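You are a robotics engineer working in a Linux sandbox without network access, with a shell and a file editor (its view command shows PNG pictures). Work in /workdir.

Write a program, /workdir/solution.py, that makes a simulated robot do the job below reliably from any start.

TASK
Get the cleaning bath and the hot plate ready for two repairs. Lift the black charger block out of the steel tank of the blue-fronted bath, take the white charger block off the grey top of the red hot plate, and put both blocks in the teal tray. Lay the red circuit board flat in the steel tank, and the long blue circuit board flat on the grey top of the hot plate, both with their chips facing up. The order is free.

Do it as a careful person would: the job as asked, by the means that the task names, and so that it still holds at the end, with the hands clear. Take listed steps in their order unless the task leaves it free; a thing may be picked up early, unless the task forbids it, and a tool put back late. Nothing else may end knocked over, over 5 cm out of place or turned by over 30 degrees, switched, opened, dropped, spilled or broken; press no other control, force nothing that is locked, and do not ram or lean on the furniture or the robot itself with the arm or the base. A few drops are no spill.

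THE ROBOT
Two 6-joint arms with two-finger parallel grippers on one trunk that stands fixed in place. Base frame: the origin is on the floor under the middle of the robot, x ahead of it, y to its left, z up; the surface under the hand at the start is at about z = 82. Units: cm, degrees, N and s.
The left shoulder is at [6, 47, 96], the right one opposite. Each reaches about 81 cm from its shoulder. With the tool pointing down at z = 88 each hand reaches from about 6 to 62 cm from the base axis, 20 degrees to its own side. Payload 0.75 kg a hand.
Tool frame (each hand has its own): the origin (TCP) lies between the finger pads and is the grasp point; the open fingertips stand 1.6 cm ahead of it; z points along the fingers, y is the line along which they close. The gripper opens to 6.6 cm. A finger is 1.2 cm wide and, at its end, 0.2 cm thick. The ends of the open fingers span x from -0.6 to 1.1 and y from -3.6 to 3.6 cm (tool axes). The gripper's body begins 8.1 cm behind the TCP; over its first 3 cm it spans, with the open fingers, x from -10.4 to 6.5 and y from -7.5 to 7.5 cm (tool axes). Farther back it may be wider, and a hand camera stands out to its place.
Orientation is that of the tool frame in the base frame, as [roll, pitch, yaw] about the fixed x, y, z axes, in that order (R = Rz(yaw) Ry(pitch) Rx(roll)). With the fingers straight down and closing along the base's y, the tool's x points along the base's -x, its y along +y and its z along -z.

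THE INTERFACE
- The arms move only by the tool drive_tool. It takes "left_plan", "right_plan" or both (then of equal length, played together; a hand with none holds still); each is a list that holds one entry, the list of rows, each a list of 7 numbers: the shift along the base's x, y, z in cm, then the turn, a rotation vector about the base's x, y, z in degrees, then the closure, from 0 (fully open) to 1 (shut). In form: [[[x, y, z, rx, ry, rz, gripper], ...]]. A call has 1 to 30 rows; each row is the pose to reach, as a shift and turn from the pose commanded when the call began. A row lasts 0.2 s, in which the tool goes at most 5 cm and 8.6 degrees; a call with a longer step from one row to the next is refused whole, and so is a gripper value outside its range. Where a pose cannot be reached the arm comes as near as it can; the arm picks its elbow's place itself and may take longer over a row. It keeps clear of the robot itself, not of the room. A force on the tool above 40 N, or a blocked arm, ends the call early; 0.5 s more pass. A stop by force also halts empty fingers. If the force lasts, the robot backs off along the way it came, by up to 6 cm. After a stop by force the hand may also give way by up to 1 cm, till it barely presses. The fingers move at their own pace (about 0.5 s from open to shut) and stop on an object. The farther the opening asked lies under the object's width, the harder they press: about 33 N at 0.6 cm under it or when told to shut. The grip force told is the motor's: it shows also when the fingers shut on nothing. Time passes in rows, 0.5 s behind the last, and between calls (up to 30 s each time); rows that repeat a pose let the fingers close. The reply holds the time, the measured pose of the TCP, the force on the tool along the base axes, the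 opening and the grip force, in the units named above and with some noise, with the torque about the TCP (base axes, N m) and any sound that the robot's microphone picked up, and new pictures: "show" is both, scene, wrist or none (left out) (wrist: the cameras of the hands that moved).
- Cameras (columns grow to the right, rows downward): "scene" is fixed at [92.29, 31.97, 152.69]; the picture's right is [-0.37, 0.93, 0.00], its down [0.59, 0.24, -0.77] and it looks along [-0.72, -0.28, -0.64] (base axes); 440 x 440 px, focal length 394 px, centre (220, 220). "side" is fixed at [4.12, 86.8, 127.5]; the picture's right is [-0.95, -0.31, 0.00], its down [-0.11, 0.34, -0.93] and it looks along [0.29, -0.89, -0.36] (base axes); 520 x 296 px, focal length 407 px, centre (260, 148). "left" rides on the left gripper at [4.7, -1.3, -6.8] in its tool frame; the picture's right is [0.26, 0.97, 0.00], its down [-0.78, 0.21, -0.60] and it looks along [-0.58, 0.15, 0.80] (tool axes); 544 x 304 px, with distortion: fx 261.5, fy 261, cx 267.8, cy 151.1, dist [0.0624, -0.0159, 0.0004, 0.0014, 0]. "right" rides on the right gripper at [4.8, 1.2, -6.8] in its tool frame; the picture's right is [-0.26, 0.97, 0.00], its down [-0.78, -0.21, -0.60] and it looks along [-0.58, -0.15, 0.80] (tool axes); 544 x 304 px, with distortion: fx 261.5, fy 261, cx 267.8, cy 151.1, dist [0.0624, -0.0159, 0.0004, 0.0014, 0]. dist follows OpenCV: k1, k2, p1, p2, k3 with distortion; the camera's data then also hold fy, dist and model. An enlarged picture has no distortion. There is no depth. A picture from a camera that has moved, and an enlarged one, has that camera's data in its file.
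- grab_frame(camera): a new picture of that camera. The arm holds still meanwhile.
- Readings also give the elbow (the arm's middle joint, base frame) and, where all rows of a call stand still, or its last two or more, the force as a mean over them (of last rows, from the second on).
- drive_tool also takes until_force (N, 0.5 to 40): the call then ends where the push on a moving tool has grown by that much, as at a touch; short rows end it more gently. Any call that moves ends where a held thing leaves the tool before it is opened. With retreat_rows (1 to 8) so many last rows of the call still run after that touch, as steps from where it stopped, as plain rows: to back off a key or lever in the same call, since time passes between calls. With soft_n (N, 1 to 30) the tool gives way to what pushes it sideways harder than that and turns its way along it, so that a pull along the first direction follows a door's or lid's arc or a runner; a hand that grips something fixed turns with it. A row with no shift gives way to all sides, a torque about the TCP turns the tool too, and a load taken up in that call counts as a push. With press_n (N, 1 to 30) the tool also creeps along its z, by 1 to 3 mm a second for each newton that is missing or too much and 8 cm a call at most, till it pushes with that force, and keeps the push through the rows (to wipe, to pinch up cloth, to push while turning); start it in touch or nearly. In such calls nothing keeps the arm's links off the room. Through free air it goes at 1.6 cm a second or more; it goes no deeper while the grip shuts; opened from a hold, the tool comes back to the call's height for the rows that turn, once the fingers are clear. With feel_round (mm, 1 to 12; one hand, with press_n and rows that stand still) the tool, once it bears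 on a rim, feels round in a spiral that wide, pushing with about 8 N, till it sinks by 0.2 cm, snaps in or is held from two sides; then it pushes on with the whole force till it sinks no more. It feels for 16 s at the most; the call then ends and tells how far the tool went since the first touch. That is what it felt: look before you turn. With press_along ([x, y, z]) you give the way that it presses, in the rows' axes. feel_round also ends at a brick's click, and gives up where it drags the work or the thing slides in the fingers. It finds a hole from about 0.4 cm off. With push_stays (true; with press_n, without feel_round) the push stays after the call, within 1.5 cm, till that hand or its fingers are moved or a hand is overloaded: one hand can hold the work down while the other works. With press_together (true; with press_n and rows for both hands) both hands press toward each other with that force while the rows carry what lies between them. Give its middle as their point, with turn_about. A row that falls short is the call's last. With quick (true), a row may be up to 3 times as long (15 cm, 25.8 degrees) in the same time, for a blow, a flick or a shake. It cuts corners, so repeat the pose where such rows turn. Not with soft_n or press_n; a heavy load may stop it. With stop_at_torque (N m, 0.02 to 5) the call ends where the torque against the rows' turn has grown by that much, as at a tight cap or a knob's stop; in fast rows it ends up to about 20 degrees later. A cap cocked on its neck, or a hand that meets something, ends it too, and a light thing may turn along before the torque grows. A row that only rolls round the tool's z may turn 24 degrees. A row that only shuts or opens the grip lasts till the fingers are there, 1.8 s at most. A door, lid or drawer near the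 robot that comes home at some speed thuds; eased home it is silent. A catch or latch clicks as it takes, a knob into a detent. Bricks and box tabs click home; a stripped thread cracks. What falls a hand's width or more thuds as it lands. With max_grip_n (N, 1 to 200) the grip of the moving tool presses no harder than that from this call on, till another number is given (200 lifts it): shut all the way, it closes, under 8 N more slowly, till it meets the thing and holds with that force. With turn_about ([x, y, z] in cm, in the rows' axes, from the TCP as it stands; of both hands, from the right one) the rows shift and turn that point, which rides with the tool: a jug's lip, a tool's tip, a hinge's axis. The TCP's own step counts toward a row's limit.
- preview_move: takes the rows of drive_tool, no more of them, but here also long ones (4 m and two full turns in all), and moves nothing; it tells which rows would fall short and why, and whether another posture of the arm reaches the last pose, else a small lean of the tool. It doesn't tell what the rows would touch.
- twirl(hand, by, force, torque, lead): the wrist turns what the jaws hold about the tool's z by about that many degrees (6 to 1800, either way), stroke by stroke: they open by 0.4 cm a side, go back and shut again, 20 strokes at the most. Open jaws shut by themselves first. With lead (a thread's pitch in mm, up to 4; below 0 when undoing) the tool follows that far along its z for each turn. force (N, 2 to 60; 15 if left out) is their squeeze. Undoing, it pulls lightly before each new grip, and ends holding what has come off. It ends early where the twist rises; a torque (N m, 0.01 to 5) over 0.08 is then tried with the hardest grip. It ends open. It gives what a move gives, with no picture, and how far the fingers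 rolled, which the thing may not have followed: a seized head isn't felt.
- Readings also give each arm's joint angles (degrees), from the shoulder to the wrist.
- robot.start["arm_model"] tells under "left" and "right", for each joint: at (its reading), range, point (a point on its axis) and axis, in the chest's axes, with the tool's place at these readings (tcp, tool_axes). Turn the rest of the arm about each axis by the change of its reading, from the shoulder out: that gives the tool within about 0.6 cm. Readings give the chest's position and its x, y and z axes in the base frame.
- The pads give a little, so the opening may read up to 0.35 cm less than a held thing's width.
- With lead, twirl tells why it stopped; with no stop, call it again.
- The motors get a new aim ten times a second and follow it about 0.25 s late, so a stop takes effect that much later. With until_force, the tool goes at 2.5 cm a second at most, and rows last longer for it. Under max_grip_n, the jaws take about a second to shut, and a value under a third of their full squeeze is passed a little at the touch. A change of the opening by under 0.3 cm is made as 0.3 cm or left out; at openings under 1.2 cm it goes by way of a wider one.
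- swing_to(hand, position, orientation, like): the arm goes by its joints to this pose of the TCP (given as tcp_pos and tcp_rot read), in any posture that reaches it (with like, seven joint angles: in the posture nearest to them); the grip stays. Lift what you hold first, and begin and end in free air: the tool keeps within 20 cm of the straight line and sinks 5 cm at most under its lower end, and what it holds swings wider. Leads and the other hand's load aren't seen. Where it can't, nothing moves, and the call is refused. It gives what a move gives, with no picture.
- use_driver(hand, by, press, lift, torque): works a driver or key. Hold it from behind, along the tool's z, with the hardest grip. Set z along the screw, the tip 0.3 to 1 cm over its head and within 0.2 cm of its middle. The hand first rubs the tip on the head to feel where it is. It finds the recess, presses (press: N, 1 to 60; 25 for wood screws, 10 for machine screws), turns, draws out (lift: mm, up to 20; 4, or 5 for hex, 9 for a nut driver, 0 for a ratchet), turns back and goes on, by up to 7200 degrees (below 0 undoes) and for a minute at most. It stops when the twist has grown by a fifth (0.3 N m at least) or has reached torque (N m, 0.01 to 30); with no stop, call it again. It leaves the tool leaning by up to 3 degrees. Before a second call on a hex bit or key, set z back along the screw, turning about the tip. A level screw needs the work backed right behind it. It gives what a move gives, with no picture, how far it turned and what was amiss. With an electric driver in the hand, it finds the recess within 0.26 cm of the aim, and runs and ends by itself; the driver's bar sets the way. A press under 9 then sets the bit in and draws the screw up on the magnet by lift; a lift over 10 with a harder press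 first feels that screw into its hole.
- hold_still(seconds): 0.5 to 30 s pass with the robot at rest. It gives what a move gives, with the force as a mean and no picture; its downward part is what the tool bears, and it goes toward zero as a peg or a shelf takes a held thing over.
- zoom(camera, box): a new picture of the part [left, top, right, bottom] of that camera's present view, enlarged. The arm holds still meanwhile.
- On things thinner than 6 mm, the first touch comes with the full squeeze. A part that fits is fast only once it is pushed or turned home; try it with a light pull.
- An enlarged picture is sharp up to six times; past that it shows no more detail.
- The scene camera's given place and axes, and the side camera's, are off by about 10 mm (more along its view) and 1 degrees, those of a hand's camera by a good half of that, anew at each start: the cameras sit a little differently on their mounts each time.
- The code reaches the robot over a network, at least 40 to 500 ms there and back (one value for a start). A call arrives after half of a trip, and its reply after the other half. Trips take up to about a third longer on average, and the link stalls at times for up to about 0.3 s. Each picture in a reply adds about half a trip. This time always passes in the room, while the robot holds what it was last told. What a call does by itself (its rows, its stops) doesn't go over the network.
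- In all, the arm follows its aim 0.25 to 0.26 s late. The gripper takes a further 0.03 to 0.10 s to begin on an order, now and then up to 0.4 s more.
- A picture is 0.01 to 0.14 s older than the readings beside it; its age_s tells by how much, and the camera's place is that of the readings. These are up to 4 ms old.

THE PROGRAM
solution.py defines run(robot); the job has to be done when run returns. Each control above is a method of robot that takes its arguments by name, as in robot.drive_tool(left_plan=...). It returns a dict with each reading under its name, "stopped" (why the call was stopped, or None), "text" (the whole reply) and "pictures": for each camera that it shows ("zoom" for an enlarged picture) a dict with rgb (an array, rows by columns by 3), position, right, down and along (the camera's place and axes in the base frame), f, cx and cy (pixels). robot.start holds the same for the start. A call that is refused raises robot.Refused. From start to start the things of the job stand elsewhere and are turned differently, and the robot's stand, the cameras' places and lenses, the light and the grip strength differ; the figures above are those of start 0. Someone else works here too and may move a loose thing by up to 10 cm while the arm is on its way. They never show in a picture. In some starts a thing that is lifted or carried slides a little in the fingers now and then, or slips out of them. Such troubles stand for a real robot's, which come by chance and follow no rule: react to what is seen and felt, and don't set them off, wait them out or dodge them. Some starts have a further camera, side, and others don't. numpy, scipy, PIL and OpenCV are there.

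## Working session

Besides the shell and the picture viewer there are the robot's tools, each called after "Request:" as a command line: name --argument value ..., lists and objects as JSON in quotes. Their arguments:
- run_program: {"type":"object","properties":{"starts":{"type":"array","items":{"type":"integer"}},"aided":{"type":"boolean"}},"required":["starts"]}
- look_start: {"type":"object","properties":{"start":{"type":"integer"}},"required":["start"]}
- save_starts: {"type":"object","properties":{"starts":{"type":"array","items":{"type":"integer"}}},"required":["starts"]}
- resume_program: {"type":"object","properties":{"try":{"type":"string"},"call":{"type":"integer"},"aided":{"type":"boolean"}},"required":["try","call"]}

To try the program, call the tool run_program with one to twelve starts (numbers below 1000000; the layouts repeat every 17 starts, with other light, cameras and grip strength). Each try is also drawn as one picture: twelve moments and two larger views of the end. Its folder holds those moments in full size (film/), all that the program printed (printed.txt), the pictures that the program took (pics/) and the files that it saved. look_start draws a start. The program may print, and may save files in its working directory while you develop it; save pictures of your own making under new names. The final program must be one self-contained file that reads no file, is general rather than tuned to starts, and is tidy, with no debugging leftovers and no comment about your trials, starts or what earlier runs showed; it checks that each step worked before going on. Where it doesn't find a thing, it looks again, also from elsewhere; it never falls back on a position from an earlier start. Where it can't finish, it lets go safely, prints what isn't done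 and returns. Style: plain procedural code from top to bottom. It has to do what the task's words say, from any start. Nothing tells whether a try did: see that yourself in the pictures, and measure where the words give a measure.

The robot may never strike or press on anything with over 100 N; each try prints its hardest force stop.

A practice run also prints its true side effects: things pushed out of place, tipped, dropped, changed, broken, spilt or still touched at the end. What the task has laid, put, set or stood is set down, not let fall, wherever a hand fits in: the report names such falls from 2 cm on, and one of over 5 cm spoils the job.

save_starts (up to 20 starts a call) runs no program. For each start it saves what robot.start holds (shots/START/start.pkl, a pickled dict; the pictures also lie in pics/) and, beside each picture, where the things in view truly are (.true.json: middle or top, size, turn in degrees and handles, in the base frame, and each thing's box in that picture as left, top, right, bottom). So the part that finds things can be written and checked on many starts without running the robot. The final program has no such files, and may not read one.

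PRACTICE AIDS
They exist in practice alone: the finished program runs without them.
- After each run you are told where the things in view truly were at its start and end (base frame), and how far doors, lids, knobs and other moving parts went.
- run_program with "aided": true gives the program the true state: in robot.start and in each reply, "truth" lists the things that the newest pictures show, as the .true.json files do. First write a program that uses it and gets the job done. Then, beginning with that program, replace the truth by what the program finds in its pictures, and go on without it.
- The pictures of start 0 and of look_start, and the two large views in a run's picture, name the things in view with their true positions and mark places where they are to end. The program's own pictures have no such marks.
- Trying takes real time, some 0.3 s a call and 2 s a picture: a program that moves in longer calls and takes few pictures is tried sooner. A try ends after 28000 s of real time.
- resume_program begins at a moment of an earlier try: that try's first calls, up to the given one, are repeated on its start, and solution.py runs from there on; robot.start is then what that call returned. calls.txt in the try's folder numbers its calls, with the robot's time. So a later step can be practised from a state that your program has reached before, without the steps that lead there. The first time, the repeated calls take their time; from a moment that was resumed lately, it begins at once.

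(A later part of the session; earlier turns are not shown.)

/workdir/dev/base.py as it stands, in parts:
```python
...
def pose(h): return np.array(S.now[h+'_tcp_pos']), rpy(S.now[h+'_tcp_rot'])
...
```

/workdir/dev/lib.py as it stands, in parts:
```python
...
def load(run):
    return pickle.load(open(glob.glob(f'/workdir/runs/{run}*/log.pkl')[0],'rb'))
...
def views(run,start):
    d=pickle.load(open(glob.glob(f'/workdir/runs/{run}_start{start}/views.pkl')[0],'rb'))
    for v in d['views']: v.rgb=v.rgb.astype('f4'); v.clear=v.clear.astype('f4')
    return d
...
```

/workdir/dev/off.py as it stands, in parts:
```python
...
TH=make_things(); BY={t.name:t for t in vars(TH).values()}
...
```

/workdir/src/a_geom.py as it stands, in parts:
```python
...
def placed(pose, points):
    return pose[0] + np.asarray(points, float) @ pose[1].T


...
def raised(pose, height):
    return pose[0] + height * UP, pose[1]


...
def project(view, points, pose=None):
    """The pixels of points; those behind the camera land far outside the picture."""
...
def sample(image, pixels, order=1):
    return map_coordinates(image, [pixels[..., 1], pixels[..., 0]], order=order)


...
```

```bash
cd /workdir && n=$(grep -a -n 'held thing left' runs/029_start549/printed.txt | head -1 | cut -d: -f1); sed -n "$((n-22)),$((n+110))p" runs/029_start549/printed.txt | cut -c1-165
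```

```text
[149   243]   find blue board v[34] r14 0.76/0.80 (39.1,-28.9,91.2|32) rise -1.2 0.3s
[149   243]   find blue board v[34] r14 0.73/1.00 (39.7,-28.5,91.2|31) rise 0.0 0.3s
[149   243] DELIVERED blue board (39.2,-28.7,91.2|30)
[150   246]     travel right (22.0,-36.0,110.0|-0) -> (22.0,-36.0,110.0|-0) err [ 0.32  0.03  0.38  0.76 -0.06  0.16] gap 6.56
[152   250]     travel left (35.6,14.3,106.1|-48) -> (35.6,14.3,106.1|-48) err [ 0.    0.13  0.42 -0.29  1.06  0.59] gap 6.6
[154   251]   find tray v[35] r14 0.81/0.92 (43.1,6.6,82.0|-2) rise 0.0 0.4s
[155   254]     travel left (33.3,35.6,106.3|-23) -> (33.3,35.6,106.3|-23) err [ 0.23 -0.27  0.04 -0.67  1.15  0.23] gap 6.6
[157   255]   find black charger v[36] r14 0.78/1.00 (37.1,33.7,91.2|-0) rise 0.0 1.3s
[157   255] grip 4.0 (array([0. , 0. , 0.2]), np.float64(-0.0), np.float64(0.0)) 6.6 2.0s
[158   261]     travel left (37.1,33.7,100.8|-0) -> (37.1,33.7,100.8|-0) err [ 0.03  0.02  0.8  -0.95 -0.4   0.14] gap 6.6
[159   263]     steer (37.1,33.7,98.3|-0) err [ 0.04 -0.    0.01 -0.28  0.01 -0.03] F [0.9, 0.1, 6.1]
[160   263]   find black charger v[37] r1.4 0.62/0.64 (36.7,33.2,91.2|1) rise 0.8 0.1s
[161   265]     steer (36.7,33.2,96.8|1) err [-0.06  0.09 -0.14  0.26  0.07 -0.12] F [-1.5, 1.2, 3.6]
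[162   265]   find black charger v[38] r1.4 0.73/0.96 (37.6,33.6,91.2|-0) rise -1.2 0.1s
[162   265]     opening 6.6 gap 6.6 0.1 (36.6,33.3,96.7|1)
[163   267]     steer (37.6,33.6,95.0|-0) err [-0.17 -0.19  0.12 -0.02 -0.18 -0.2 ] F [0.0, -0.8, 6.2]
[164   268]     steer (37.6,33.6,94.2|-0) err [ 0.02 -0.15 -0.05  0.06  0.03 -0.14] F [1.0, -1.1, 6.2]
[165   269]     steer (37.6,33.6,92.3|-0) err [-0.    0.04 -0.08  0.03  0.05 -0.24] F [1.0, -2.1, 7.3]
[165   269]     touch from (37.6,33.7,92.2|-0) err [-0.    0.04 -0.08  0.03  0.05 -0.24] F [1.0, -2.1, 7.3]
[168   273]     touched at (37.7,33.8,91.3|-0) F [-2.5, 1.3, 0.7]
[169   275]     squeezed 3.92 31.7 (37.6,33.8,91.3|0) F [-1.2, 0.2, 1.8]
[169   275] put black charger grip [0.02 0.   0.2 ] cost 3.4
[170   278] !! TEXT ['stopped in row 7 (left hand): the held thing left the tool; the commanded pose is now the measured one']
black charger: the left hand fell short of its aim (stopped in row 7 (left hand): the held thing left the tool; the commanded pose is now the measured one)
[171   279]     opening 5.0 gap 5.04 0.1 (37.9,30.9,102.7|-5)
[173   282]     opening 6.6 gap 6.6 0.1 (37.8,31.0,108.9|-5)
[173   282] let go
[174   285]     travel left (36.3,14.0,106.1|-47) -> (36.3,14.0,106.1|-47) err [ 0.05  0.27  0.11 -0.14 -0.01  0.65] gap 6.6
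[176   286]   find tray v[39] r14 0.78/0.85 (43.1,6.6,82.0|-0) rise 0.0 0.4s
[177   289]     travel left (34.1,32.7,106.3|-27) -> (34.1,32.7,106.3|-27) err [ 0.16 -0.03 -0.37  0.22  1.01  0.29] gap 6.6
[179   290]   find black charger v[40] r14 0.45/1.00 (37.7,33.4,91.2|13) rise 0.0 1.3s
[179   290]   find black charger v[40] r14 0.39/0.62 (34.4,19.3,82.0|-0) rise 0.0 1.2s
[179   290]   find black charger v[40] r14 0.49/0.69 (34.4,19.8,82.0|-177) rise 0.0 1.3s
[179   290]   find black charger v[40] r14 0.51/1.00 (38.0,33.4,91.2|-85) rise -0.4 1.6s
[180   298]     travel left (30.3,18.6,97.1|16) -> (30.3,18.6,100.1|16) err [-0.23  0.25  0.1   0.79 -0.22  0.36] gap 6.6
[182   300]   find black charger v[41] r14 0.72/0.71 (39.7,14.5,82.4|-0) rise 0.0 1.0s
[183   305]     travel left (40.8,18.6,97.5|-104) -> (40.8,18.6,100.0|-104) err [-0.37  0.11  0.09 -0.22  1.28  0.59] gap 6.6
[185   306]   find black charger v[42] r14 0.46/1.00 (41.5,14.7,82.4|-1) rise 0.0 1.1s
[185   306]   find black charger v[42] r14 0.42/1.00 (39.0,13.9,82.4|-94) rise 0.0 0.9s
[185   306]   find black charger v[42] r14 0.49/0.67 (52.0,17.3,82.0|-85) rise 0.0 1.0s
[185   306]   find black charger v[42] r14 0.45/0.96 (33.0,10.6,82.0|-172) rise 0.0 1.3s
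[186   315]     travel left (47.8,17.9,97.1|-8) -> (47.8,17.9,100.1|-8) err [-0.24  0.09 -0.09  0.02 -0.39 -0.06] gap 6.6
[188   316]   find black charger v[43] r14 0.38/0.52 (52.3,5.6,82.0|93) rise 0.0 0.5s
[188   316]   find black charger v[43] r14 0.36/0.52 (52.4,5.6,82.0|90) rise 0.0 0.5s
[188   316]   find black charger v[43] r14 0.34/0.38 (46.8,14.6,82.4|-4) rise 0.0 0.6s
[188   316]   find black charger v[43] r14 0.41/0.44 (47.1,14.7,82.4|-6) rise 0.0 0.7s
[189   322]     travel left (52.6,13.4,95.0|-92) -> (52.6,13.4,95.0|-92) err [-0.3   0.22 -0.16 -0.32  1.38  0.32] gap 6.6
[191   324]   find black charger v[44] r14 0.40/0.67 (51.2,9.1,82.0|-81) rise -0.4 0.5s
[191   324]   find black charger v[44] r14 0.41/0.67 (51.2,9.2,82.0|-81) rise -0.4 0.4s
[191   324]   find black charger v[44] r14 0.44/0.60 (51.8,9.9,82.0|97) rise 0.0 0.5s
[191   324]   find black charger v[44] r14 0.44/0.31 (40.9,8.8,82.4|-92) rise 0.4 0.6s
[192   330]     travel left (45.2,8.2,96.2|10) -> (45.2,8.2,96.2|10) err [ 0.06  0.37 -0.03  0.54 -0.49  0.02] gap 6.6
[194   331]   find black charger v[45] r14 0.22/0.53 (43.9,13.6,82.4|-0) rise 0.0 0.4s
[194   331]   find black charger v[45] r14 0.24/0.53 (44.0,13.6,82.4|-0) rise 0.0 0.3s
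[194   331]   find black charger v[45] r14 0.32/0.60 (45.4,12.9,82.4|-179) rise 0.0 0.4s
[194   331]   find black charger v[45] r14 0.37/0.30 (39.9,22.4,82.0|174) rise 0.4 0.5s
[195   336]     travel left (35.3,34.2,106.3|-52) -> (35.3,34.2,106.3|-52) err [ 0.47 -0.27 -0.43 -0.26  1.14  0.47] gap 6.6
[197   338]   find black charger v[46] r14 0.40/0.70 (35.7,19.1,82.0|9) rise 0.0 1.2s
[197   338]   find black charger v[46] r14 0.44/0.86 (49.5,33.9,82.0|89) rise 0.0 1.1s
[197   338]   find black charger v[46] r14 0.45/1.00 (49.6,28.7,82.0|-88) rise 0.0 1.2s
[197   338]   find black charger v[46] r14 0.61/1.00 (37.6,33.5,91.2|-87) rise 0.0 1.5s
[198   345]     travel left (22.0,36.0,110.0|-0) -> (22.0,36.0,110.0|-0) err [ 0.31  0.03  0.26  0.   -0.11  0.48] gap 6.6
[199   345] CHANGED []
[200   349]     travel left (27.7,13.5,97.1|-57) -> (27.7,13.5,97.1|-57) err [ 0.22  0.21  0.61 -0.5   0.01  0.76] gap 6.6
[202   350]   find black charger v[47] r14 0.53/0.55 (39.3,14.7,82.4|-0) rise 0.0 0.9s
[202   350]   find black charger v[47] r14 0.53/0.55 (39.3,14.7,82.4|-0) rise 0.0 0.8s
[202   350]   find black charger v[47] r14 0.45/0.81 (37.8,14.1,82.4|-90) rise 0.0 0.9s
[202   350]   find black charger v[47] r14 0.46/0.60 (37.1,15.4,82.4|179) rise 0.0 1.1s
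[203   357]     travel left (35.2,13.6,97.5|16) -> (35.2,13.6,97.5|16) err [-0.16  0.27  0.14  0.68 -0.45  0.02] gap 6.6
[205   358]   find black charger v[48] r14 0.38/1.00 (38.9,13.6,82.4|-92) rise 0.0 0.6s
[205   358]   find black charger v[48] r14 0.32/1.00 (38.9,13.6,82.4|-92) rise 0.0 0.5s
[205   358]   find black charger v[48] r14 0.29/0.65 (37.7,24.4,82.0|-177) rise 0.4 0.7s
[205   358]   find black charger v[48] r14 0.34/1.00 (37.5,13.6,82.4|89) rise 0.0 0.8s
[206   366]     travel left (45.0,14.1,97.5|-104) -> (45.0,14.1,97.5|-104) err [-0.32  0.05 -0.03 -0.27  1.08  0.49] gap 6.6
[208   367]   find black charger v[49] r14 0.44/0.30 (31.8,14.2,82.0|-72) rise 0.0 1.1s
[208   367]   find black charger v[49] r14 0.34/1.00 (47.2,3.1,82.4|90) rise -0.4 1.0s
[208   367]   find black charger v[49] r14 0.39/0.50 (52.6,4.1,82.0|-180) rise 0.0 1.0s
[208   367]   find black charger v[49] r14 0.51/0.62 (33.6,13.6,82.0|-175) rise 0.0 1.1s
[209   375]     travel left (29.8,15.5,97.1|-25) -> (29.8,15.5,98.6|-25) err [ 0.16 -0.08 -0.79  0.96  0.54  0.37] gap 6.6
[211   376]   find black charger v[50] r14 0.44/1.00 (39.4,14.6,82.4|1) rise 0.0 1.0s
[211   376]   find black charger v[50] r14 0.38/1.00 (39.4,14.6,82.4|1) rise 0.0 0.9s
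[211   376]   find black charger v[50] r14 0.41/0.83 (46.5,18.8,82.0|-91) rise 0.0 1.0s
[211   376]   find black charger v[50] r14 0.43/0.52 (29.2,14.6,82.0|-175) rise 0.0 1.1s
[212   384]     travel left (42.9,17.0,97.5|-144) -> (42.9,17.0,100.0|-144) err [-0.34  0.14 -0.1   0.19  1.4   0.48] gap 6.6
[214   386]   find black charger v[51] r14 0.38/0.53 (47.4,0.8,82.4|-167) rise 0.0 1.4s
[214   386]   find black charger v[51] r14 0.41/0.64 (51.8,9.0,82.0|-91) rise 0.0 1.2s
[214   386]   find black charger v[51] r14 0.41/1.00 (38.9,14.1,82.4|-92) rise 0.0 1.3s
[214   386]   find black charger v[51] r14 0.43/1.00 (34.1,10.1,82.0|-176) rise 0.0 1.5s
[215   397]     travel left (45.8,7.9,96.2|10) -> (45.8,7.9,96.2|10) err [-0.12  0.37 -0.11  0.3  -0.23 -0.  ] gap 6.6
[217   398]   find black charger v[52] r14 0.24/0.34 (44.9,12.9,82.4|-91) rise 0.0 0.5s
[217   398]   find black charger v[52] r14 0.23/0.55 (46.3,13.8,82.4|177) rise -0.4 0.4s
[217   398]   find black charger v[52] r14 0.38/0.56 (45.5,12.8,82.4|-178) rise 0.0 0.5s
[217   398]   find black charger v[52] r14 0.41/0.25 (56.9,22.8,82.0|-136) rise 0.0 0.6s
[218   404]     travel left (30.0,0.2,97.1|-90) -> (30.0,0.2,97.1|-90) err [ 0.07  0.33 -0.07 -0.24  0.54  0.72] gap 6.6
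[220   406]   find black charger v[53] r14 0.48/0.74 (37.9,0.9,82.4|90) rise 0.0 0.7s
[220   406]   find black charger v[53] r14 0.43/0.74 (37.9,0.9,82.4|90) rise 0.0 0.6s
[220   406]   find black charger v[53] r14 0.52/0.67 (36.8,1.4,82.4|88) rise 0.0 0.8s
[220   406]   find black charger v[53] r14 0.42/0.57 (37.1,3.3,82.4|-180) rise 0.0 1.0s
[221   411]     travel left (34.4,4.9,97.5|-56) -> (34.4,4.9,97.5|-56) err [-0.24  0.03 -1.82  1.54  1.47 -0.05] gap 6.6
[223   412]   find black charger v[54] r14 0.44/1.00 (38.1,5.3,82.4|90) rise 0.0 0.9s
[223   412]   find black charger v[54] r14 0.45/1.00 (38.1,5.2,82.4|90) rise 0.0 0.8s
[223   412]   find black charger v[54] r14 0.43/0.85 (39.4,7.3,82.4|-1) rise 0.0 0.9s
[223   412]   find black charger v[54] r14 0.35/0.85 (39.5,7.4,82.4|177) rise 0.0 1.1s
[224   419]     travel left (34.0,4.7,97.5|8) -> (34.0,4.7,97.5|8) err [ 0.01  0.15 -1.71  2.08  0.66  0.21] gap 6.6
[226   420]   find black charger v[55] r14 0.56/0.48 (45.6,18.4,82.0|180) rise 0.0 0.8s
[226   420]   find black charger v[55] r14 0.52/0.90 (38.2,2.4,82.4|90) rise 0.0 0.7s
[226   420]   find black charger v[55] r14 0.45/0.40 (30.9,8.7,82.0|-85) rise 0.0 0.8s
[226   420]   find black charger v[55] r14 0.52/0.42 (29.7,11.3,82.0|-175) rise 0.0 0.9s
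[227   428]     travel left (40.0,6.3,97.5|-114) -> (40.0,6.3,97.5|-114) err [-0.24  0.23 -0.12 -0.01  1.3   0.6 ] gap 6.6
[229   430]   find black charger v[56] r14 0.44/1.00 (39.1,0.7,82.4|93) rise -0.4 0.9s
[229   430]   find black charger v[56] r14 0.30/0.26 (42.2,8.2,82.4|1) rise 0.0 0.8s
[229   430]   find black charger v[56] r14 0.45/1.00 (39.7,1.9,82.4|-89) rise 0.0 0.9s
[229   430]   find black charger v[56] r14 0.52/0.65 (32.7,8.2,82.0|-170) rise -0.4 1.0s
[230   437]     travel left (29.1,10.3,97.1|-30) -> (29.1,10.3,97.1|-30) err [ 0.07  0.09 -0.86  1.39  0.7   0.12] gap 6.6
[232   438]   find black charger v[57] r14 0.47/0.62 (38.9,14.5,82.4|11) rise 0.0 1.0s
[232   438]   find black charger v[57] r14 0.43/0.60 (39.1,14.7,82.4|6) rise 0.0 0.9s
[232   438]   find black charger v[57] r14 0.44/0.68 (38.9,14.0,82.4|6) rise 0.0 0.9s
[232   438]   find black charger v[57] r14 0.50/0.50 (28.9,12.8,82.0|-175) rise 0.0 1.1s
[233   446]     travel left (45.8,3.5,95.0|-103) -> (45.8,3.5,95.0|-103) err [-0.26  0.3  -0.18 -0.2   1.25  0.56] gap 6.6
[235   447]   find black charger v[58] r14 0.51/0.70 (46.4,0.6,82.4|-180) rise -0.4 0.7s
[235   447]   find black charger v[58] r14 0.43/1.00 (46.6,-18.1,82.0|-179) rise 0.0 0.6s
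[235   447]   find black charger v[58] r14 0.39/0.46 (38.3,0.7,82.4|-87) rise 0.0 0.7s
[235   447]   find black charger v[58] r14 0.43/0.57 (46.7,2.6,82.4|-92) rise 0.0 1.0s
[236   454]     travel left (38.6,0.5,95.4|1) -> (38.6,0.5,95.4|1) err [-0.16  0.29 -0.21  0.44 -0.4  -0.15] gap 6.6
[238   455]   find black charger v[59] r14 0.33/0.48 (43.1,-2.0,82.4|-178) rise 0.0 0.5s
[238   455]   find black charger v[59] r14 0.35/0.52 (43.5,-2.0,82.4|-180) rise 0.4 0.5s
[238   455]   find black charger v[59] r14 0.32/0.35 (39.8,-1.3,82.4|180) rise 0.0 0.6s
[238   455]   find black charger v[59] r14 0.45/0.70 (41.1,-2.0,82.4|-90) rise 0.0 0.7s
[239   462]     travel left (40.0,4.0,96.6|-79) -> (40.0,4.0,96.6|-79) err [-0.23  0.15 -0.25 -0.23  0.88  0.25] gap 6.6
[241   463]   find black charger v[60] r14 0.45/0.78 (38.6,0.6,82.4|7) rise 0.0 0.7s
[241   463]   find black charger v[60] r14 0.42/0.40 (53.1,-5.9,82.0|92) rise 0.0 0.7s
[241   463]   find black charger v[60] r14 0.49/0.55 (39.0,2.1,82.4|-92) rise 0.0 0.8s
[241   463]   find black charger v[60] r14 0.48/0.75 (38.9,1.8,82.4|-89) rise 0.0 1.0s
```

View /workdir/runs/029_start549/film.png

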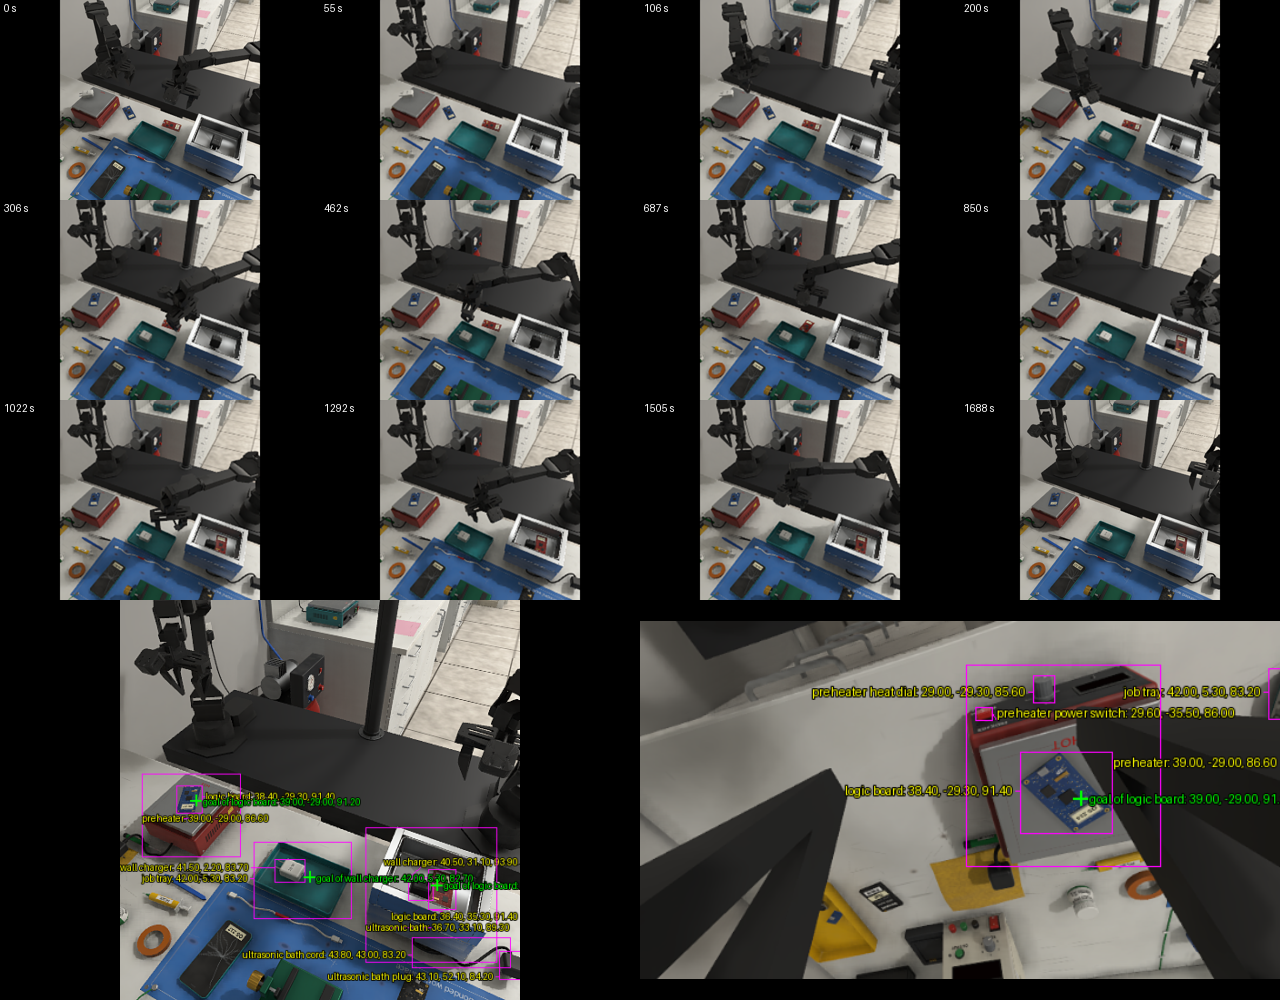

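```bash
cd /workdir && cat dev/off.py | head -40; python3 - <<'E'
import pickle,numpy as np,cv2
d=pickle.load(open('runs/029_start549/views.pkl','rb'))
V=d['views']
ims=[]
for i in (40,41,46,47):
    im=V[i].rgb.copy(); cv2.putText(im,str(i),(5,20),0,0.7,(255,255,0),2); ims.append(im)
    print(i,[(t['centre'],t.get('yaw'),t.get('tilt')) for t in V[i].truth if t['name']=='wall charger'])
cv2.imwrite('/tmp/a.png',np.vstack([np.hstack(ims[:2]),np.hstack(ims[2:])])[...,::-1])
E
```

```text
import sys,glob,re; sys.path.insert(0,'/workdir/dev')
import lib
from lib import sheet, views, outline as masked, load
for f in sorted(glob.glob('/workdir/src/*.py')): exec(open(f).read())
np.set_printoptions(precision=2, suppress=True, linewidth=200)
import copy,time,pickle
TH=make_things(); BY={t.name:t for t in vars(TH).values()}
def replay(d,f):
    vs=[]
    for i,p in f['views']:
        v=copy.copy(d['views'][i]); v.pose=p; vs.append(v)
    for k,p in f['poses'].items(): getattr(TH,k).pose=p
    return vs,BY[f['thing']]
def draw(v,th,pose,z=1):
    im=cv2.resize(v.rgb.astype('u1'),None,fx=z,fy=z,interpolation=cv2.INTER_CUBIC)
    if pose is None: return im
    W=placed(pose,th.edges[:,:3]); N=np.c_[th.edges[:,4:],0*th.edges[:,0]]@pose[1].T
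    for p,w,n in zip(project(v,W),W,N):
        if (v.pose[0]-w)@n>=0: cv2.circle(im,tuple(int(round((a+.5)*z-.5)) for a in p),1+(z>1.5),(0,255,0) if not n.any() else (255,255,0),-1)
    return im
def parts(vs,th,pose):
    sp=pose[0][None]; pl=[make_plan(v,th,sp) for v in vs]; y=heading(pose[1]); out=[]
    for lay,rows in [('sharp',th.edges[i:i+32]) for i in range(0,len(th.edges),32)]+[(t,r) for r,t,_ in th.patches]+[(t,r) for r,t in th.marks]:
        a,b,c=read_off(pl,lay,rows,sp,y)[:,0]; out.append(f'{lay} {a/max(b,1):.2f} ({b:.0f}/{c:.0f})')
    return ' '.join(out)
40 [([37.6, 32.8, 93.8], -90.0, 92), ([42.2, 2.4, 83.8], 177.0, 1)]
41 [([37.6, 32.8, 93.8], -90.0, 92), ([42.2, 2.4, 83.8], 177.0, 1)]
46 [([37.6, 32.8, 93.8], -90.0, 92), ([42.2, 2.4, 83.8], 177.0, 1)]
47 [([37.6, 32.8, 93.8], -90.0, 92), ([42.2, 2.4, 83.8], 177.0, 1)]
```

View /tmp/a.png

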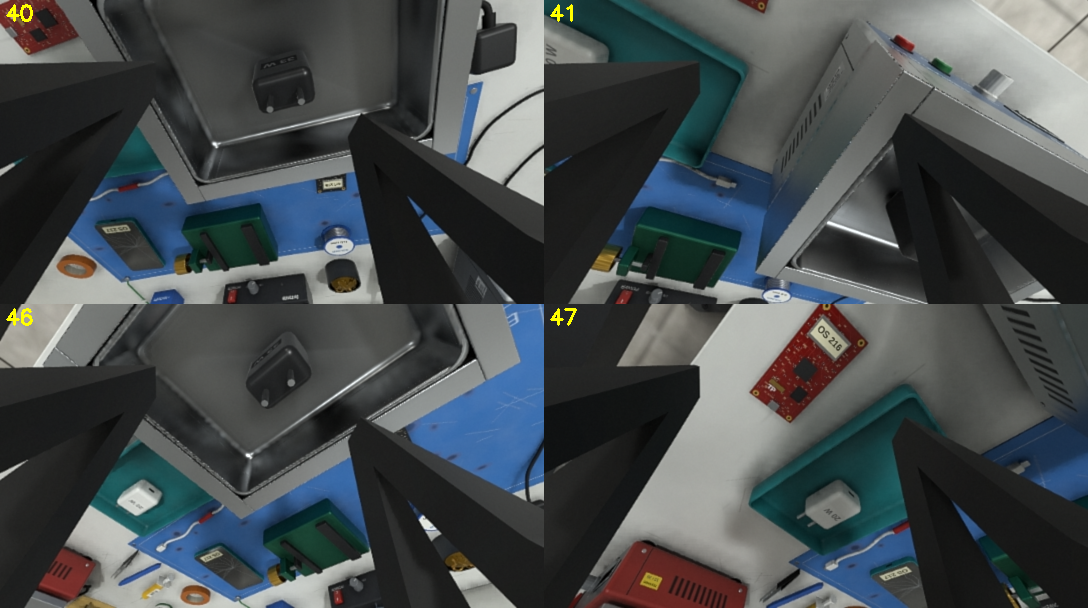

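```bash
cd /workdir && n=$(grep -a -n 'FAILED black' runs/029_start549/printed.txt | head -1 | cut -d: -f1); tail -n +$n runs/029_start549/printed.txt | grep -a -v 'steer\|opening\|find red\|find blue\|find tray\|find white\|travel' | cut -c1-150 | head -90; ls runs | sed 's/_start.*//' | uniq -c | tr '\n' ' '; cat dev/x_drop.py; ls dev
```

```text
[272   554] FAILED black charger None
[278   564] grip 2.7 (array([0., 0., 0.]), np.float64(180.0), np.float64(0.0)) 6.6 0.0s
[285   574]     touch from (30.3,11.1,83.5|-84) err [-0.01 -0.06  0.23  0.01 -0.24 -0.36] F [0.7, -2.8, 5.5]
[289   578]     touched at (30.3,11.1,82.1|-84) F [0.3, -0.6, 16.9]
[290   581]     squeezed 4.48 31.2 (30.2,11.1,82.1|-84) F [-1.0, -0.3, 16.1]
[290   581] prop (34.3,8.4,83.7|178) (34.4,8.4,83.7|-2) from (30.3,11.2,82.1|-84)
[294   589]     touch from (34.4,8.1,83.4|-2) err [ 0.16 -0.35  0.23 -0.5  -0.17 -0.12] F [0.5, -1.5, 5.1]
[297   593]     touched at (34.5,8.0,82.3|-2) F [-1.7, 2.0, 5.1]
[298   595]     squeezed 4.16 32.5 (34.5,8.0,82.3|-2) F [-2.1, 3.5, 2.5]
[298   595] put red board grip [0. 0. 0.] cost 1.2
[299   600] !! TEXT ['stopped in row 21 (left hand): the force on the tool passed its limit at 55 N (the readings are from after the stop); the comman
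red board: the left hand fell short of its aim (stopped in row 21 (left hand): the force on the tool passed its limit at 55 N (the readings are from a
[300   605]     touch from (30.4,11.2,83.0|-84) err [ 0.14 -0.03  0.08 -0.47  0.42  0.22] F [2.2, -2.7, 4.6]
[303   608]     touched at (30.4,11.1,82.1|-84) F [0.2, -1.3, 10.2]
[303   608]     carried 0.07
[306   613] let go
[309   616] grip 2.7 (array([0., 0., 0.]), np.float64(180.0), np.float64(0.0)) 6.6 0.0s
[316   626]     touch from (30.3,12.6,83.0|-82) err [-0.11  0.07  0.1   0.05 -0.01 -0.  ] F [1.8, -0.9, 5.3]
[319   629]     touched at (30.4,12.4,82.1|-82) F [1.5, -1.0, 18.4]
[320   632]     squeezed 4.48 31.3 (29.9,12.3,82.1|-82) F [-0.9, 0.7, 19.5]
[320   632] prop (34.3,10.0,83.7|178) (34.4,10.0,83.7|-2) from (30.4,12.5,82.1|-82)
[321   635] !! TEXT ['stopped in row 13 (left hand): the held thing left the tool; the commanded pose is now the measured one']
red board: the left hand fell short of its aim (stopped in row 13 (left hand): the held thing left the tool; the commanded pose is now the measured on
[324   640] let go
[330   647] grip 3.1 (array([1., 0., 0.]), np.float64(-0.0), np.float64(0.0)) 6.6 0.1s
[337   659]     touch from (30.5,10.6,82.9|-143) err [ 0.04 -0.07 -0.03  0.09 -0.    0.23] F [0.8, -1.3, 5.4]
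[340   663]     touched at (30.6,10.5,82.1|-143) F [-1.9, 0.2, 12.6]
[341   665]     squeezed 4.48 31.5 (30.4,10.7,82.1|-143) F [-1.0, -1.4, 14.8]
[341   665] prop (34.2,8.3,83.7|178) (33.2,8.3,83.4|178) from (30.5,10.6,82.1|-143)
[342   668] !! TEXT ['stopped in row 11 (left hand): the held thing left the tool; the commanded pose is now the measured one']
red board: the left hand fell short of its aim (stopped in row 11 (left hand): the held thing left the tool; the commanded pose is now the measured on
[345   673] let go
[354   688] grip 1.5 (array([0., 0., 0.]), np.float64(180.0), np.float64(0.0)) 6.6 0.0s
[361   699]     touch from (32.6,9.0,83.2|-1) err [-0.05  0.02 -0.06  0.51  0.28 -0.03] F [-7.3, 11.5, 3.0]
[364   702]     touched at (32.8,8.7,82.3|-2) F [-1.2, 1.6, 5.8]
[365   705]     squeezed 4.28 32.9 (32.9,8.6,82.3|-1) F [-1.6, 2.7, 2.1]
[365   705] put red board grip [-0.06  0.    0.  ] cost 1.1
[366   710] !! TEXT ['stopped in row 22 (left hand): the force on the tool passed its limit at 52 N (the readings are from after the stop); the comman
red board: the left hand fell short of its aim (stopped in row 22 (left hand): the force on the tool passed its limit at 52 N (the readings are from a
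[367   714]     touch from (33.1,9.1,83.2|-1) err [ 0.15  0.17  0.25  0.22 -0.5   0.07] F [1.3, -1.5, 5.5]
[370   717]     touched at (33.2,8.9,82.3|-1) F [-1.6, 3.9, 10.6]
[370   717]     carried 0.27
[373   722] let go
[379   732] grip 1.5 (array([0., 0., 0.]), np.float64(180.0), np.float64(0.0)) 6.6 0.0s
[386   742]     touch from (32.6,9.1,83.4|-0) err [ 0.03 -0.    0.06  0.3   0.18 -0.18] F [-7.4, 11.5, 1.6]
[389   745]     touched at (32.8,8.8,82.3|-0) F [0.7, -3.0, 10.3]
[390   747]     squeezed 4.28 33.2 (32.8,8.6,82.3|-0) F [-2.9, 4.0, 4.8]
[390   747] put red board grip [-0.02  0.    0.  ] cost 1.1
[391   752] !! TEXT ['stopped in row 21 (left hand): the force on the tool passed its limit at 55 N (the readings are from after the stop); the comman
red board: the left hand fell short of its aim (stopped in row 21 (left hand): the force on the tool passed its limit at 55 N (the readings are from a
[392   757]     touch from (33.0,9.0,82.9|-1) err [ 0.14 -0.06  0.02  0.21 -0.2  -0.53] F [0.4, -3.0, 5.6]
[395   760]     touched at (33.2,8.9,82.3|-0) F [-1.0, 3.3, 2.7]
[395   760]     carried 0.32
[398   765] let go
[404   774] grip 1.5 (array([0., 0., 0.]), np.float64(180.0), np.float64(0.0)) 6.6 0.0s
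[411   784]     touch from (32.0,9.5,82.5|1) err [-0.21  0.2  -0.41  0.53  0.22 -0.14] F [-6.0, 10.4, 2.8]
[413   787]     touched at (32.1,9.3,82.3|1) F [-8.1, 12.2, 6.9]
[414   789]     squeezed 4.32 33.1 (32.1,9.1,82.3|1) F [-5.5, 8.6, 4.0]
[414   789] put red board grip [0.29 0.   0.  ] cost 1.1
[415   794] !! TEXT ['stopped in row 22 (left hand): the force on the tool passed its limit at 47 N (the readings are from after the stop); the comman
red board: the left hand fell short of its aim (stopped in row 22 (left hand): the force on the tool passed its limit at 47 N (the readings are from a
[416   798]     touch from (32.2,9.2,82.9|1) err [-0.01 -0.11  0.12 -0.03 -0.3  -0.3 ] F [0.5, -2.2, 5.5]
[419   801]     touched at (32.2,9.2,82.3|0) F [-4.4, 3.5, 6.6]
[419   801]     carried 0.36
[422   806] let go
[428   816] grip 1.5 (array([0., 0., 0.]), np.float64(180.0), np.float64(0.0)) 6.6 0.0s
[435   826]     touch from (31.6,9.4,82.8|2) err [-0.08 -0.03 -0.08  0.12  0.1  -0.35] F [-0.7, 0.1, 5.1]
[437   828]     touched at (31.6,9.3,82.3|1) F [1.2, -3.2, 12.9]
[438   830]     squeezed 4.4 31.1 (31.5,8.9,82.3|2) F [-1.6, -0.6, 6.6]
[438   830] put red board grip [0.33 0.   0.  ] cost 1.1
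[439   836]     touch from (37.1,34.0,92.5|3) err [ 0.22 -0.04  0.45 -0.09 -0.52 -0.14] F [0.6, -1.4, 7.0]
[441   838]     touched at (37.2,34.0,92.2|3) F [-2.3, 0.6, 7.5]
[441   838]     carried 1.0
[444   843] let go
[450   852] DELIVERED red board (36.7,35.5,91.2|-172)
[457   863] DELIVERED white charger (43.0,3.1,82.4|-89)
[460   869] DELIVERED blue board (39.1,-28.7,91.2|30)
[467   881]   find black charger v[105] r14 0.55/1.00 (37.5,40.8,91.2|-82) rise 0.0 1.4s
[467   881]   find black charger v[105] r14 0.39/0.81 (34.9,40.5,91.2|-83) rise 0.0 1.3s
[467   881]   find black charger v[105] r14 0.41/0.80 (51.0,40.6,82.0|-85) rise 0.0 1.5s
[467   881]   find black charger v[105] r14 0.42/0.94 (38.0,39.7,91.2|-179) rise 0.0 1.8s
[467   881] slide 10.4 (37.5,40.8,93.8|90) [-0. -9.  0.] 0.2s
[467   881] grip 12.5 (array([0.7, 0. , 0.2]), np.float64(-0.0), np.float64(0.0)) 5.1 0.5s
[470   893]   find black charger v[106] r1.4 0.28/0.92 (38.6,39.7,91.2|-75) rise -0.4 0.1s
[470   893] NOT CONFIRMED black charger
[476   903]   find black charger v[108] r14 0.49/0.48 (34.9,40.3,91.2|-175) rise 0.0 1.0s
[476   903]   find black charger v[108] r14 0.47/1.00 (51.6,39.9,82.0|-90) rise 0.0 0.9s
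[476   903]   find black charger v[108] r14 0.45/1.00 (43.4,40.2,91.2|96) rise 0.0 1.0s
[476   903]   find black charger v[108] r14 0.40/1.00 (44.8,40.5,82.0|-86) rise 0.0 1.2s
[479   911]   find black charger v[109] r14 0.59/0.43 (40.4,39.5,91.2|-86) rise 0.0 0.6s
      1 002       1 003       1 004       1 005       1 006       6 007       4 008       8 009      12 010       6 011       6 012       8 013      12 014      12 015      12 016       6 017       6 018      12 019       1 020       1 021       1 022       1 023       1 024       6 025       6 026       3 027       8 028       5 029 
# ---- experiment: let go of the load somewhere on its way, then look
import random
DROPS = dict(n={}, per=2)
_carry0 = carry
def truth_near(thing):
    out = []
    for t in D.truth or []:
        if t['name'] == ('logic board' if is_board(thing) else 'wall charger'):
            out.append((t['centre'], t['tilt'], t['foot_top_z'], t['yaw'], t['size']))
    return out
def carry(hand, things, pose):
    th = hand.load
    k = DROPS['n'].get(th.name, 0)
    at, low = joined(pose, hand.grip), 0.9 if is_board(hand.load) else 4.6
    if k >= DROPS['per'] or is_board(th): return _carry0(hand, things, pose)
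    if np.linalg.norm(at[0] - hand.wish[0]) < 1.5: return _carry0(hand, things, pose)
    DROPS['n'][th.name] = k + 1
    path = [raised(hand.wish, 0.6), raised(hand.wish, 1.8)] + route(hand, things, raised(at, low + 3.5), 5.2) + [raised(at, low + 3.5), raised(at, low + 1.7)]
    poses = [hand.aim]
    for p in path: poses += way(hand, poses[-1], uncorrected(hand, p), 4.2)
    rnd = random.Random(int(abs(hand.aim[0][0] * 1e5)))
    i = rnd.randint(3, len(poses) - 3)
    poses = poses[1:i + 4]
    say('DROP', th.name, 'row', i, 'at', ps(corrected(hand, poses[min(i + 1, len(poses) - 1)])))
    tilt = poses[i - 1][1] @ spin(rnd.choice([0, 90, 180, 270]))[:, 0]
    poses = [nudged(p, np.r_[0, 0, 0, tilt * 4 * min(j, 6)]) for j, p in enumerate(poses)]
    poses = [q for a, b in zip([hand.aim] + poses, poses) for q in way(hand, a, b, 4.6)]; i = len(poses) - 4
    hand.wish = corrected(hand, poses[-1]); hand.wish = hand.wish[0], path[-1][1] if 0 else hand.wish[1]
    drive(hand, poses, [hand.opening] * i + [th.size[1] + 0.5] * (len(poses) - i))
    raise Trouble('dropped on purpose')
_locate0 = locate
def locate(hand, things, thing, guess):
    if not thing.goal: return _locate0(hand, things, thing, guess)
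    try: _locate0(hand, things, thing, guess)
    finally: say('TRUTH', thing.name, ps(thing.pose), truth_near(thing))
base.py
build.sh
calls.py
dbg.py
e1.py
e2.py
e3.py
e4.py
e5.py
e6.py
ev.sh
final_v4.py
final_v5.py
fingerfit.py
layouts.py
lg.sh
lib.py
off.py
picks.py
show.py
slips.py
stops.py
t_all.py
t_conf.py
t_diff.py
t_end.py
t_end2.py
t_end3.py
t_face.py
t_fallen.py
t_false.py
t_find.py
t_lean.py
t_multi.py
t_plan.py
t_prop.py
t_rec.py
t_see.py
t_stance.py
t_tray.py
t_tray2.py
t_tray3.py
trayway.py
x_drop.py
x_lean.py
x_peek.py
x_rim.py
x_topple.py
x_trace.py
x_tray.py
```

```bash
cd /workdir && cat dev/t_rec.py; echo ------; cat dev/t_fallen.py | head -50; echo -----; cat dev/x_topple.py; nproc; for r in runs/*/views.pkl; do echo -n "$(dirname $r | sed 's/runs.//') "; done | fold -w 200
```

```text
exec(open('/workdir/dev/off.py').read())
from multiprocessing import Pool
def one(fn):
    d=pickle.load(open(fn,'rb')); out=[]
    for f in d['finds']:
        if 'board' not in f['thing'] or f['reach']!=14 or f['r'].score<.6 or f['r'].share<.75: continue
        vs,th=replay(d,f); v=vs[0]; v.rgb=v.rgb.astype('f4'); v.clear=v.clear.astype('f4')
        tr=[x for x in v.truth or [] if x['name']=='logic board' and np.linalg.norm(np.array(x['centre'])[:2]-f['r'].pose[0][:2])<4.5]
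        if not tr: continue
        ms=[find([v],TH,SimpleNamespace(**{**vars(th),**sh}),f['centre'],14).score/sh['sure'] for sh in th.shapes]
        out.append((fn.split('/')[1],v.index,tr[0]['tilt'],f['r'].score,*ms))
    return out
with Pool(2) as p: R=sum(p.map(one,sorted(glob.glob('runs/01[123]_*/views.pkl'))),[])
up=[r for r in R if r[2]<30]; dn=[r for r in R if r[2]>150]
for n,X in (('up',up),('down',dn)):
    print(n,len(X),'front merit',np.percentile([r[4] for r in X],[0,5,50,95,100]),'back',np.percentile([r[5] for r in X],[0,5,50,95,100]))
print([ (r[:3],np.round(r[3:],2)) for r in sorted(up,key=lambda r:r[4]-r[5])[:6]]); print([(r[:3],np.round(r[3:],2)) for r in sorted(dn,key=lambda r:r[5]-r[4])[:6]])
print([ (r[:3],np.round(r[3:],2)) for r in sorted(up,key=lambda r:r[4]*.68-r[3])[:6]])
------
exec(open('/workdir/dev/off.py').read())
if len(sys.argv)>1: exec(open(sys.argv[1]).read())
TH=make_things(); BY={t.name:t for t in vars(TH).values()}
from multiprocessing import Pool
def one(f):
    out=[]; d=pickle.load(open(f.replace('samples','views'),'rb'))
    for s in pickle.load(open(f,'rb')):
        c=np.array(s['truth']['centre'])
        if c[2]<80: continue
        for k,p in s['poses'].items(): getattr(TH,k).pose=p
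        for k in ('before','after'): s[k].rgb=s[k].rgb.astype('f4'); s[k].clear=s[k].clear.astype('f4')
        sp=changed_spots(s['before'],s['after'],TH)
        e=[np.linalg.norm((x-c)[:2]) for x in sp]; row=f"{f[14:17]} {s['name'][0]}{s['stance']} "+'/'.join(f'{x:.0f}' for x in e).ljust(11)
        spot=sp[int(np.argmin(e))] if e and min(e)<6 else c; th=BY[s['name']]
        for i in s['views']:
            v=d['views'][i]; v.rgb=v.rgb.astype('f4'); v.clear=v.clear.astype('f4')
            m=recognise(v,TH,th,spot,6)
            row+=' |'+(f"{[k for k,x in enumerate(th.shapes) if x is m.shape][0]} {m.merit:.2f} {m.share:.1f} d{np.linalg.norm((m.pose[0]-c)[:2]):.1f} {heading(m.pose[1])%180:3.0f}" if m.pose else ' '*19)
        out.append(row)
    return out
with Pool(2) as p:
    for o in p.map(one,sorted(glob.glob('runs/017_start*/samples.pkl'))): print('\n'.join(o))
-----

# ---- experiment: topple the chargers on purpose and record views of them
import random
def true_charger(robot, things, thing, other):
    r = robot.grab_frame(camera='scene')
    ts = [t for t in D.truth if t['name'] == 'wall charger']
    ts = sorted(ts, key=lambda t: -np.linalg.norm(np.array(t['centre'][:2]) - other))
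    return make_view(r['pictures']['scene']), (ts[0] if ts and np.linalg.norm(np.array(ts[0]['centre'][:2]) - other) > 2.5 else None)
def _run(robot):
    things = make_things()
    left, right = make_hand(robot, "left"), make_hand(robot, "right")
    apps = {}
    for hand, other in ((left, right), (right, left)):
        withdraw(other, things); apps[hand.name] = get_ready(hand, things)
    rnd = random.Random(int(robot.start['left_tcp_pos'][0] * 1000)); samples = []
    other = apps['left'].pose[0][:2]
    for hand, thing, count in ((right, things.white, 6), (left, things.black, 3)):
        withdraw(hand, things)
        locate(hand, things, things.tray, np.array([43.0, 4.0, BENCH]))
        locate(hand, things, things.blue if hand is right else things.red, np.array([33.0, 10.0 * hand.side, BENCH]))
        locate(hand, things, thing, apps[hand.name].pose[0])
        withdraw(hand, things)
        scene, t = true_charger(robot, things, thing, other)
        for k in range(count):
            try:
                before, old = scene, thing.pose
                for _ in range(3):
                    if not hand.load: take(hand, things, thing)
                if not hand.load: say('not taken'); break
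                for _ in range(99):
                    spot = np.array([rnd.uniform(34, 47), hand.side * rnd.uniform(5, 17), BENCH + rnd.uniform(9, 13)])
                    a = rnd.choice([0, 90, 180, 270])
                    axes = hand_axes(bearing(hand, spot) + rnd.uniform(-60, 60)); axes = turn(axes @ spin(a)[:, 0] * rnd.uniform(30, 48)) @ axes
                    pose = spot, axes
                    if spare_reach(hand, pose) > 2 and clearance(placed(pose, hand_points(6.6)), obstacles(things, thing, 0)) > 2.5 and ground(things, spot) == BENCH: break
                move(hand, [raised(hand.wish, 2)]); travel(hand, things, pose)
                hand.load = None; set_opening(hand, OPEN); move(hand, [raised(hand.wish, 5)]); thing.pose = None
                withdraw(hand, things)
                scene, t = true_charger(robot, things, thing, other)
                if t is None: say('gone'); break
                c = np.array(t['centre']); c[2] = ground(things, c)
                vs = [v for v in (look_at(hand, things, c + [rnd.uniform(-2, 2), rnd.uniform(-2, 2), 2.6], a * hand.side, 11, 0.46) for a in (0, 60, -60, 25, -100)) if v]
                h = t['foot_top_z'][1] - t['foot_top_z'][0]
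                i = 0 if t['tilt'] < 45 else 1 if t['tilt'] > 135 else 2 if h < 4.6 else 3
                vars(thing).update(thing.shapes[i], upright=i == 0); thing.doubted = [c]; thing.slides = 1
                ms = [find([v], things, thing, c, 1.5) for v in vs]
                m = max(ms, key=lambda m: m.score * m.share)
                say('SAMPLE', thing.name, 'stance', i, t['centre'], t['tilt'], t['yaw'], round(h, 1), [ps(m.pose) + f'{m.score:.2f}' for m in ms])
                D.summary.append(f'{thing.name[0]}{i}')
                samples.append(dict(name=thing.name, truth=t, stance=i, views=[v.index for v in vs], before=before, after=scene, old=old,
                                    poses={k: x.pose for k, x in vars(things).items()}))
                thing.pose = (c, m.pose[1]); thing.rise = 0
                withdraw(hand, things)
            except Trouble as e:
                say('trouble', e); withdraw(hand, things)
                if thing.pose is None: break
        if t: other = np.array(t['centre'][:2])
        withdraw(hand, things)
    for s in samples:
        for v in (s['before'], s['after']): v.rgb = v.rgb.astype('u1'); v.clear = v.clear.astype('u1')
    pickle.dump(samples, open('samples.pkl', 'wb'))
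2
007_start0 007_start12 007_start15 007_start4 007_start7 007_start9 008_start0 008_start1 008_start10 008_start2 009_start0 009_start1 009_start10 009_start15 009_start2 009_start3 009_start4 009_star
t5 010_start1 010_start11 010_start12 010_start13 010_start14 010_start2 010_start4 010_start5 010_start6 010_start7 010_start8 010_start9 011_start20 011_start21 011_start25 011_start29 011_start31 0
11_start34 012_start37 012_start40 012_start42 012_start44 012_start52 012_start58 013_start12 013_start13 013_start2 013_start29 013_start34 013_start42 013_start5 013_start9 014_start100 014_start10
1 014_start102 014_start103 014_start104 014_start105 014_start106 014_start107 014_start108 014_start109 014_start110 014_start111 016_start200 016_start201 016_start202 016_start203 016_start204 016
_start205 016_start206 016_start207 016_start208 016_start209 016_start210 016_start211 017_start300 017_start301 017_start302 017_start303 017_start304 017_start305 018_start310 018_start311 018_star
t312 018_start313 018_start314 018_start315 020_start408 025_start500 025_start501 025_start502 025_start503 025_start504 025_start505 026_start506 026_start507 026_start508 026_start509 026_start510 
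026_start511 027_start503 027_start510 027_start527 028_start544 028_start545 028_start546 028_start547 028_start548 028_start561 028_start578 028_start595 029_start545 029_start548 029_start549 029_s
tart550 029_start595 
```

```bash
cd /workdir && for r in 010 011 012 013 014 015 016 019 025 026 027 028 029; do n=$(ls -d runs/${r}_start* | wc -l); echo "$r n=$n: $(grep -a -h -o '^[a-z]* [a-z]*: the [a-z]* hand fell short.*held thing left' runs/${r}_start*/printed.txt | cut -d: -f1 | sort | uniq -c | tr '\n' ' ')"; done; grep -a -l 'charger: the .*held thing left' runs/01[0-69]_*/printed.txt runs/02[5-9]_*/printed.txt; cat dev/slips.py
```

```text
010 n=12: 
011 n=6: 
012 n=6: 
013 n=8:       1 white charger 
014 n=12:       1 blue board       1 red board       1 white charger 
015 n=12: 
016 n=12:       1 blue board 
019 n=12:       1 red board 
025 n=6:       1 blue board 
026 n=6:       2 blue board 
027 n=3:       1 blue board       1 red board 
028 n=8:       1 blue board 
029 n=5:       1 black charger       1 blue board       2 red board 
runs/013_start5/printed.txt
runs/014_start109/printed.txt
runs/029_start549/printed.txt
import pickle,sys,glob,re
exec(open('/workdir/dev/off.py').read())
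for f in sorted(glob.glob(f'/workdir/runs/{sys.argv[1]}_start*/views.pkl')):
    d=pickle.load(open(f,'rb')); prev=None
    for c,r,kw in d['log']:
        h=list(kw)[0].split('_')[0]
        if r['stopped'] and 'left the tool' in r['stopped']:
            rows=np.array(kw[h+'_plan'][0]); row=int(re.findall(r'stopped in row (\d+)',r['text'])[0]); p0=np.array(prev[h+'_tcp_pos'])
            nxt=[v for v in d['views'] if v.call>c][0]
            tr=[(t['centre'],t['tilt'],t['yaw']) for t in nxt.truth if t['name']=='logic board' and t['centre'][0]<54]
            print(f.split('/')[-2],c,h,'row',row,'/',len(rows),'from',p0.round(0),'at',(p0+rows[row-1,:3]).round(0),'rest',np.round(r[h+'_tcp_pos'],0),round(r[h+'_tcp_rot'][2]-180),[l[7:] for l in r['text'].split('\n') if 'heard' in l],tr[:2])
        prev=r
```

```bash
cd /workdir && cat > dev/t_blackset.py <<'E'
exec(open('/workdir/dev/off.py').read())
out=[]
for fn in sorted(glob.glob('runs/0[12]*/views.pkl')):
    d=pickle.load(open(fn,'rb')); seen=set()
    for f in d['finds']:
        if 'charger' not in f['thing'] or len(f['views'])>1 or (f['views'][0][0],f['thing']) in seen: continue
        seen.add((f['views'][0][0],f['thing']))
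        v=copy.copy(d['views'][f['views'][0][0]]); v.pose=f['views'][0][1]
        if not v.truth: continue
        out.append(dict(run=fn.split('/')[1],view=v,f=f,truth=[t for t in v.truth if t['name']=='wall charger']))
pickle.dump(out,open('/tmp/chg.pkl','wb')); print(len(out))
R={}
for o in out:
    f,v=o['f'],o['view']
    if f['thing']!='black charger' or f['r'].pose is None or f['r'].score<0.55 or f['r'].share<0.9: continue
    if not any(np.linalg.norm(np.array(t['centre'][:2])-f['r'].pose[0][:2])<2 and t['tilt']<20 for t in o['truth']): continue
    px=project(v,placed(raised(f['r'].pose,0),TH.black.patches[0][0][:,:3]))
    c=np.array([sample(cv2.GaussianBlur(v.rgb[...,i].astype('f4'),(0,0),1.2),px) for i in range(3)]).T+4
    R.setdefault(o['run'],[]).append(np.median(c,0))
A=np.array(sum(R.values(),[])); print(len(A),'green',np.percentile(A[:,1],[0,5,50,95,100]))
for n,x in (('g/r',A[:,1]/A[:,0]),('b/r',A[:,2]/A[:,0]),('b/g',A[:,2]/A[:,1]),('max/min',A.max(1)/A.min(1))): print(n,np.percentile(x,[0,1,5,50,95,99,100]))
E
python3 dev/t_blackset.py; ls -la /tmp/chg.pkl
```

```text
1703
366 green [11.78 25.73 35.37 45.   52.22]
g/r [0.91 0.92 0.93 1.01 1.07 1.08 1.1 ]
b/r [0.84 0.86 0.88 1.   1.13 1.17 1.2 ]
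b/g [0.9  0.91 0.93 0.99 1.07 1.1  1.11]
max/min [1.   1.01 1.01 1.05 1.15 1.18 1.2 ]
-rw-r--r-- 1 agent agent 1134213016 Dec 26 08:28 /tmp/chg.pkl
```

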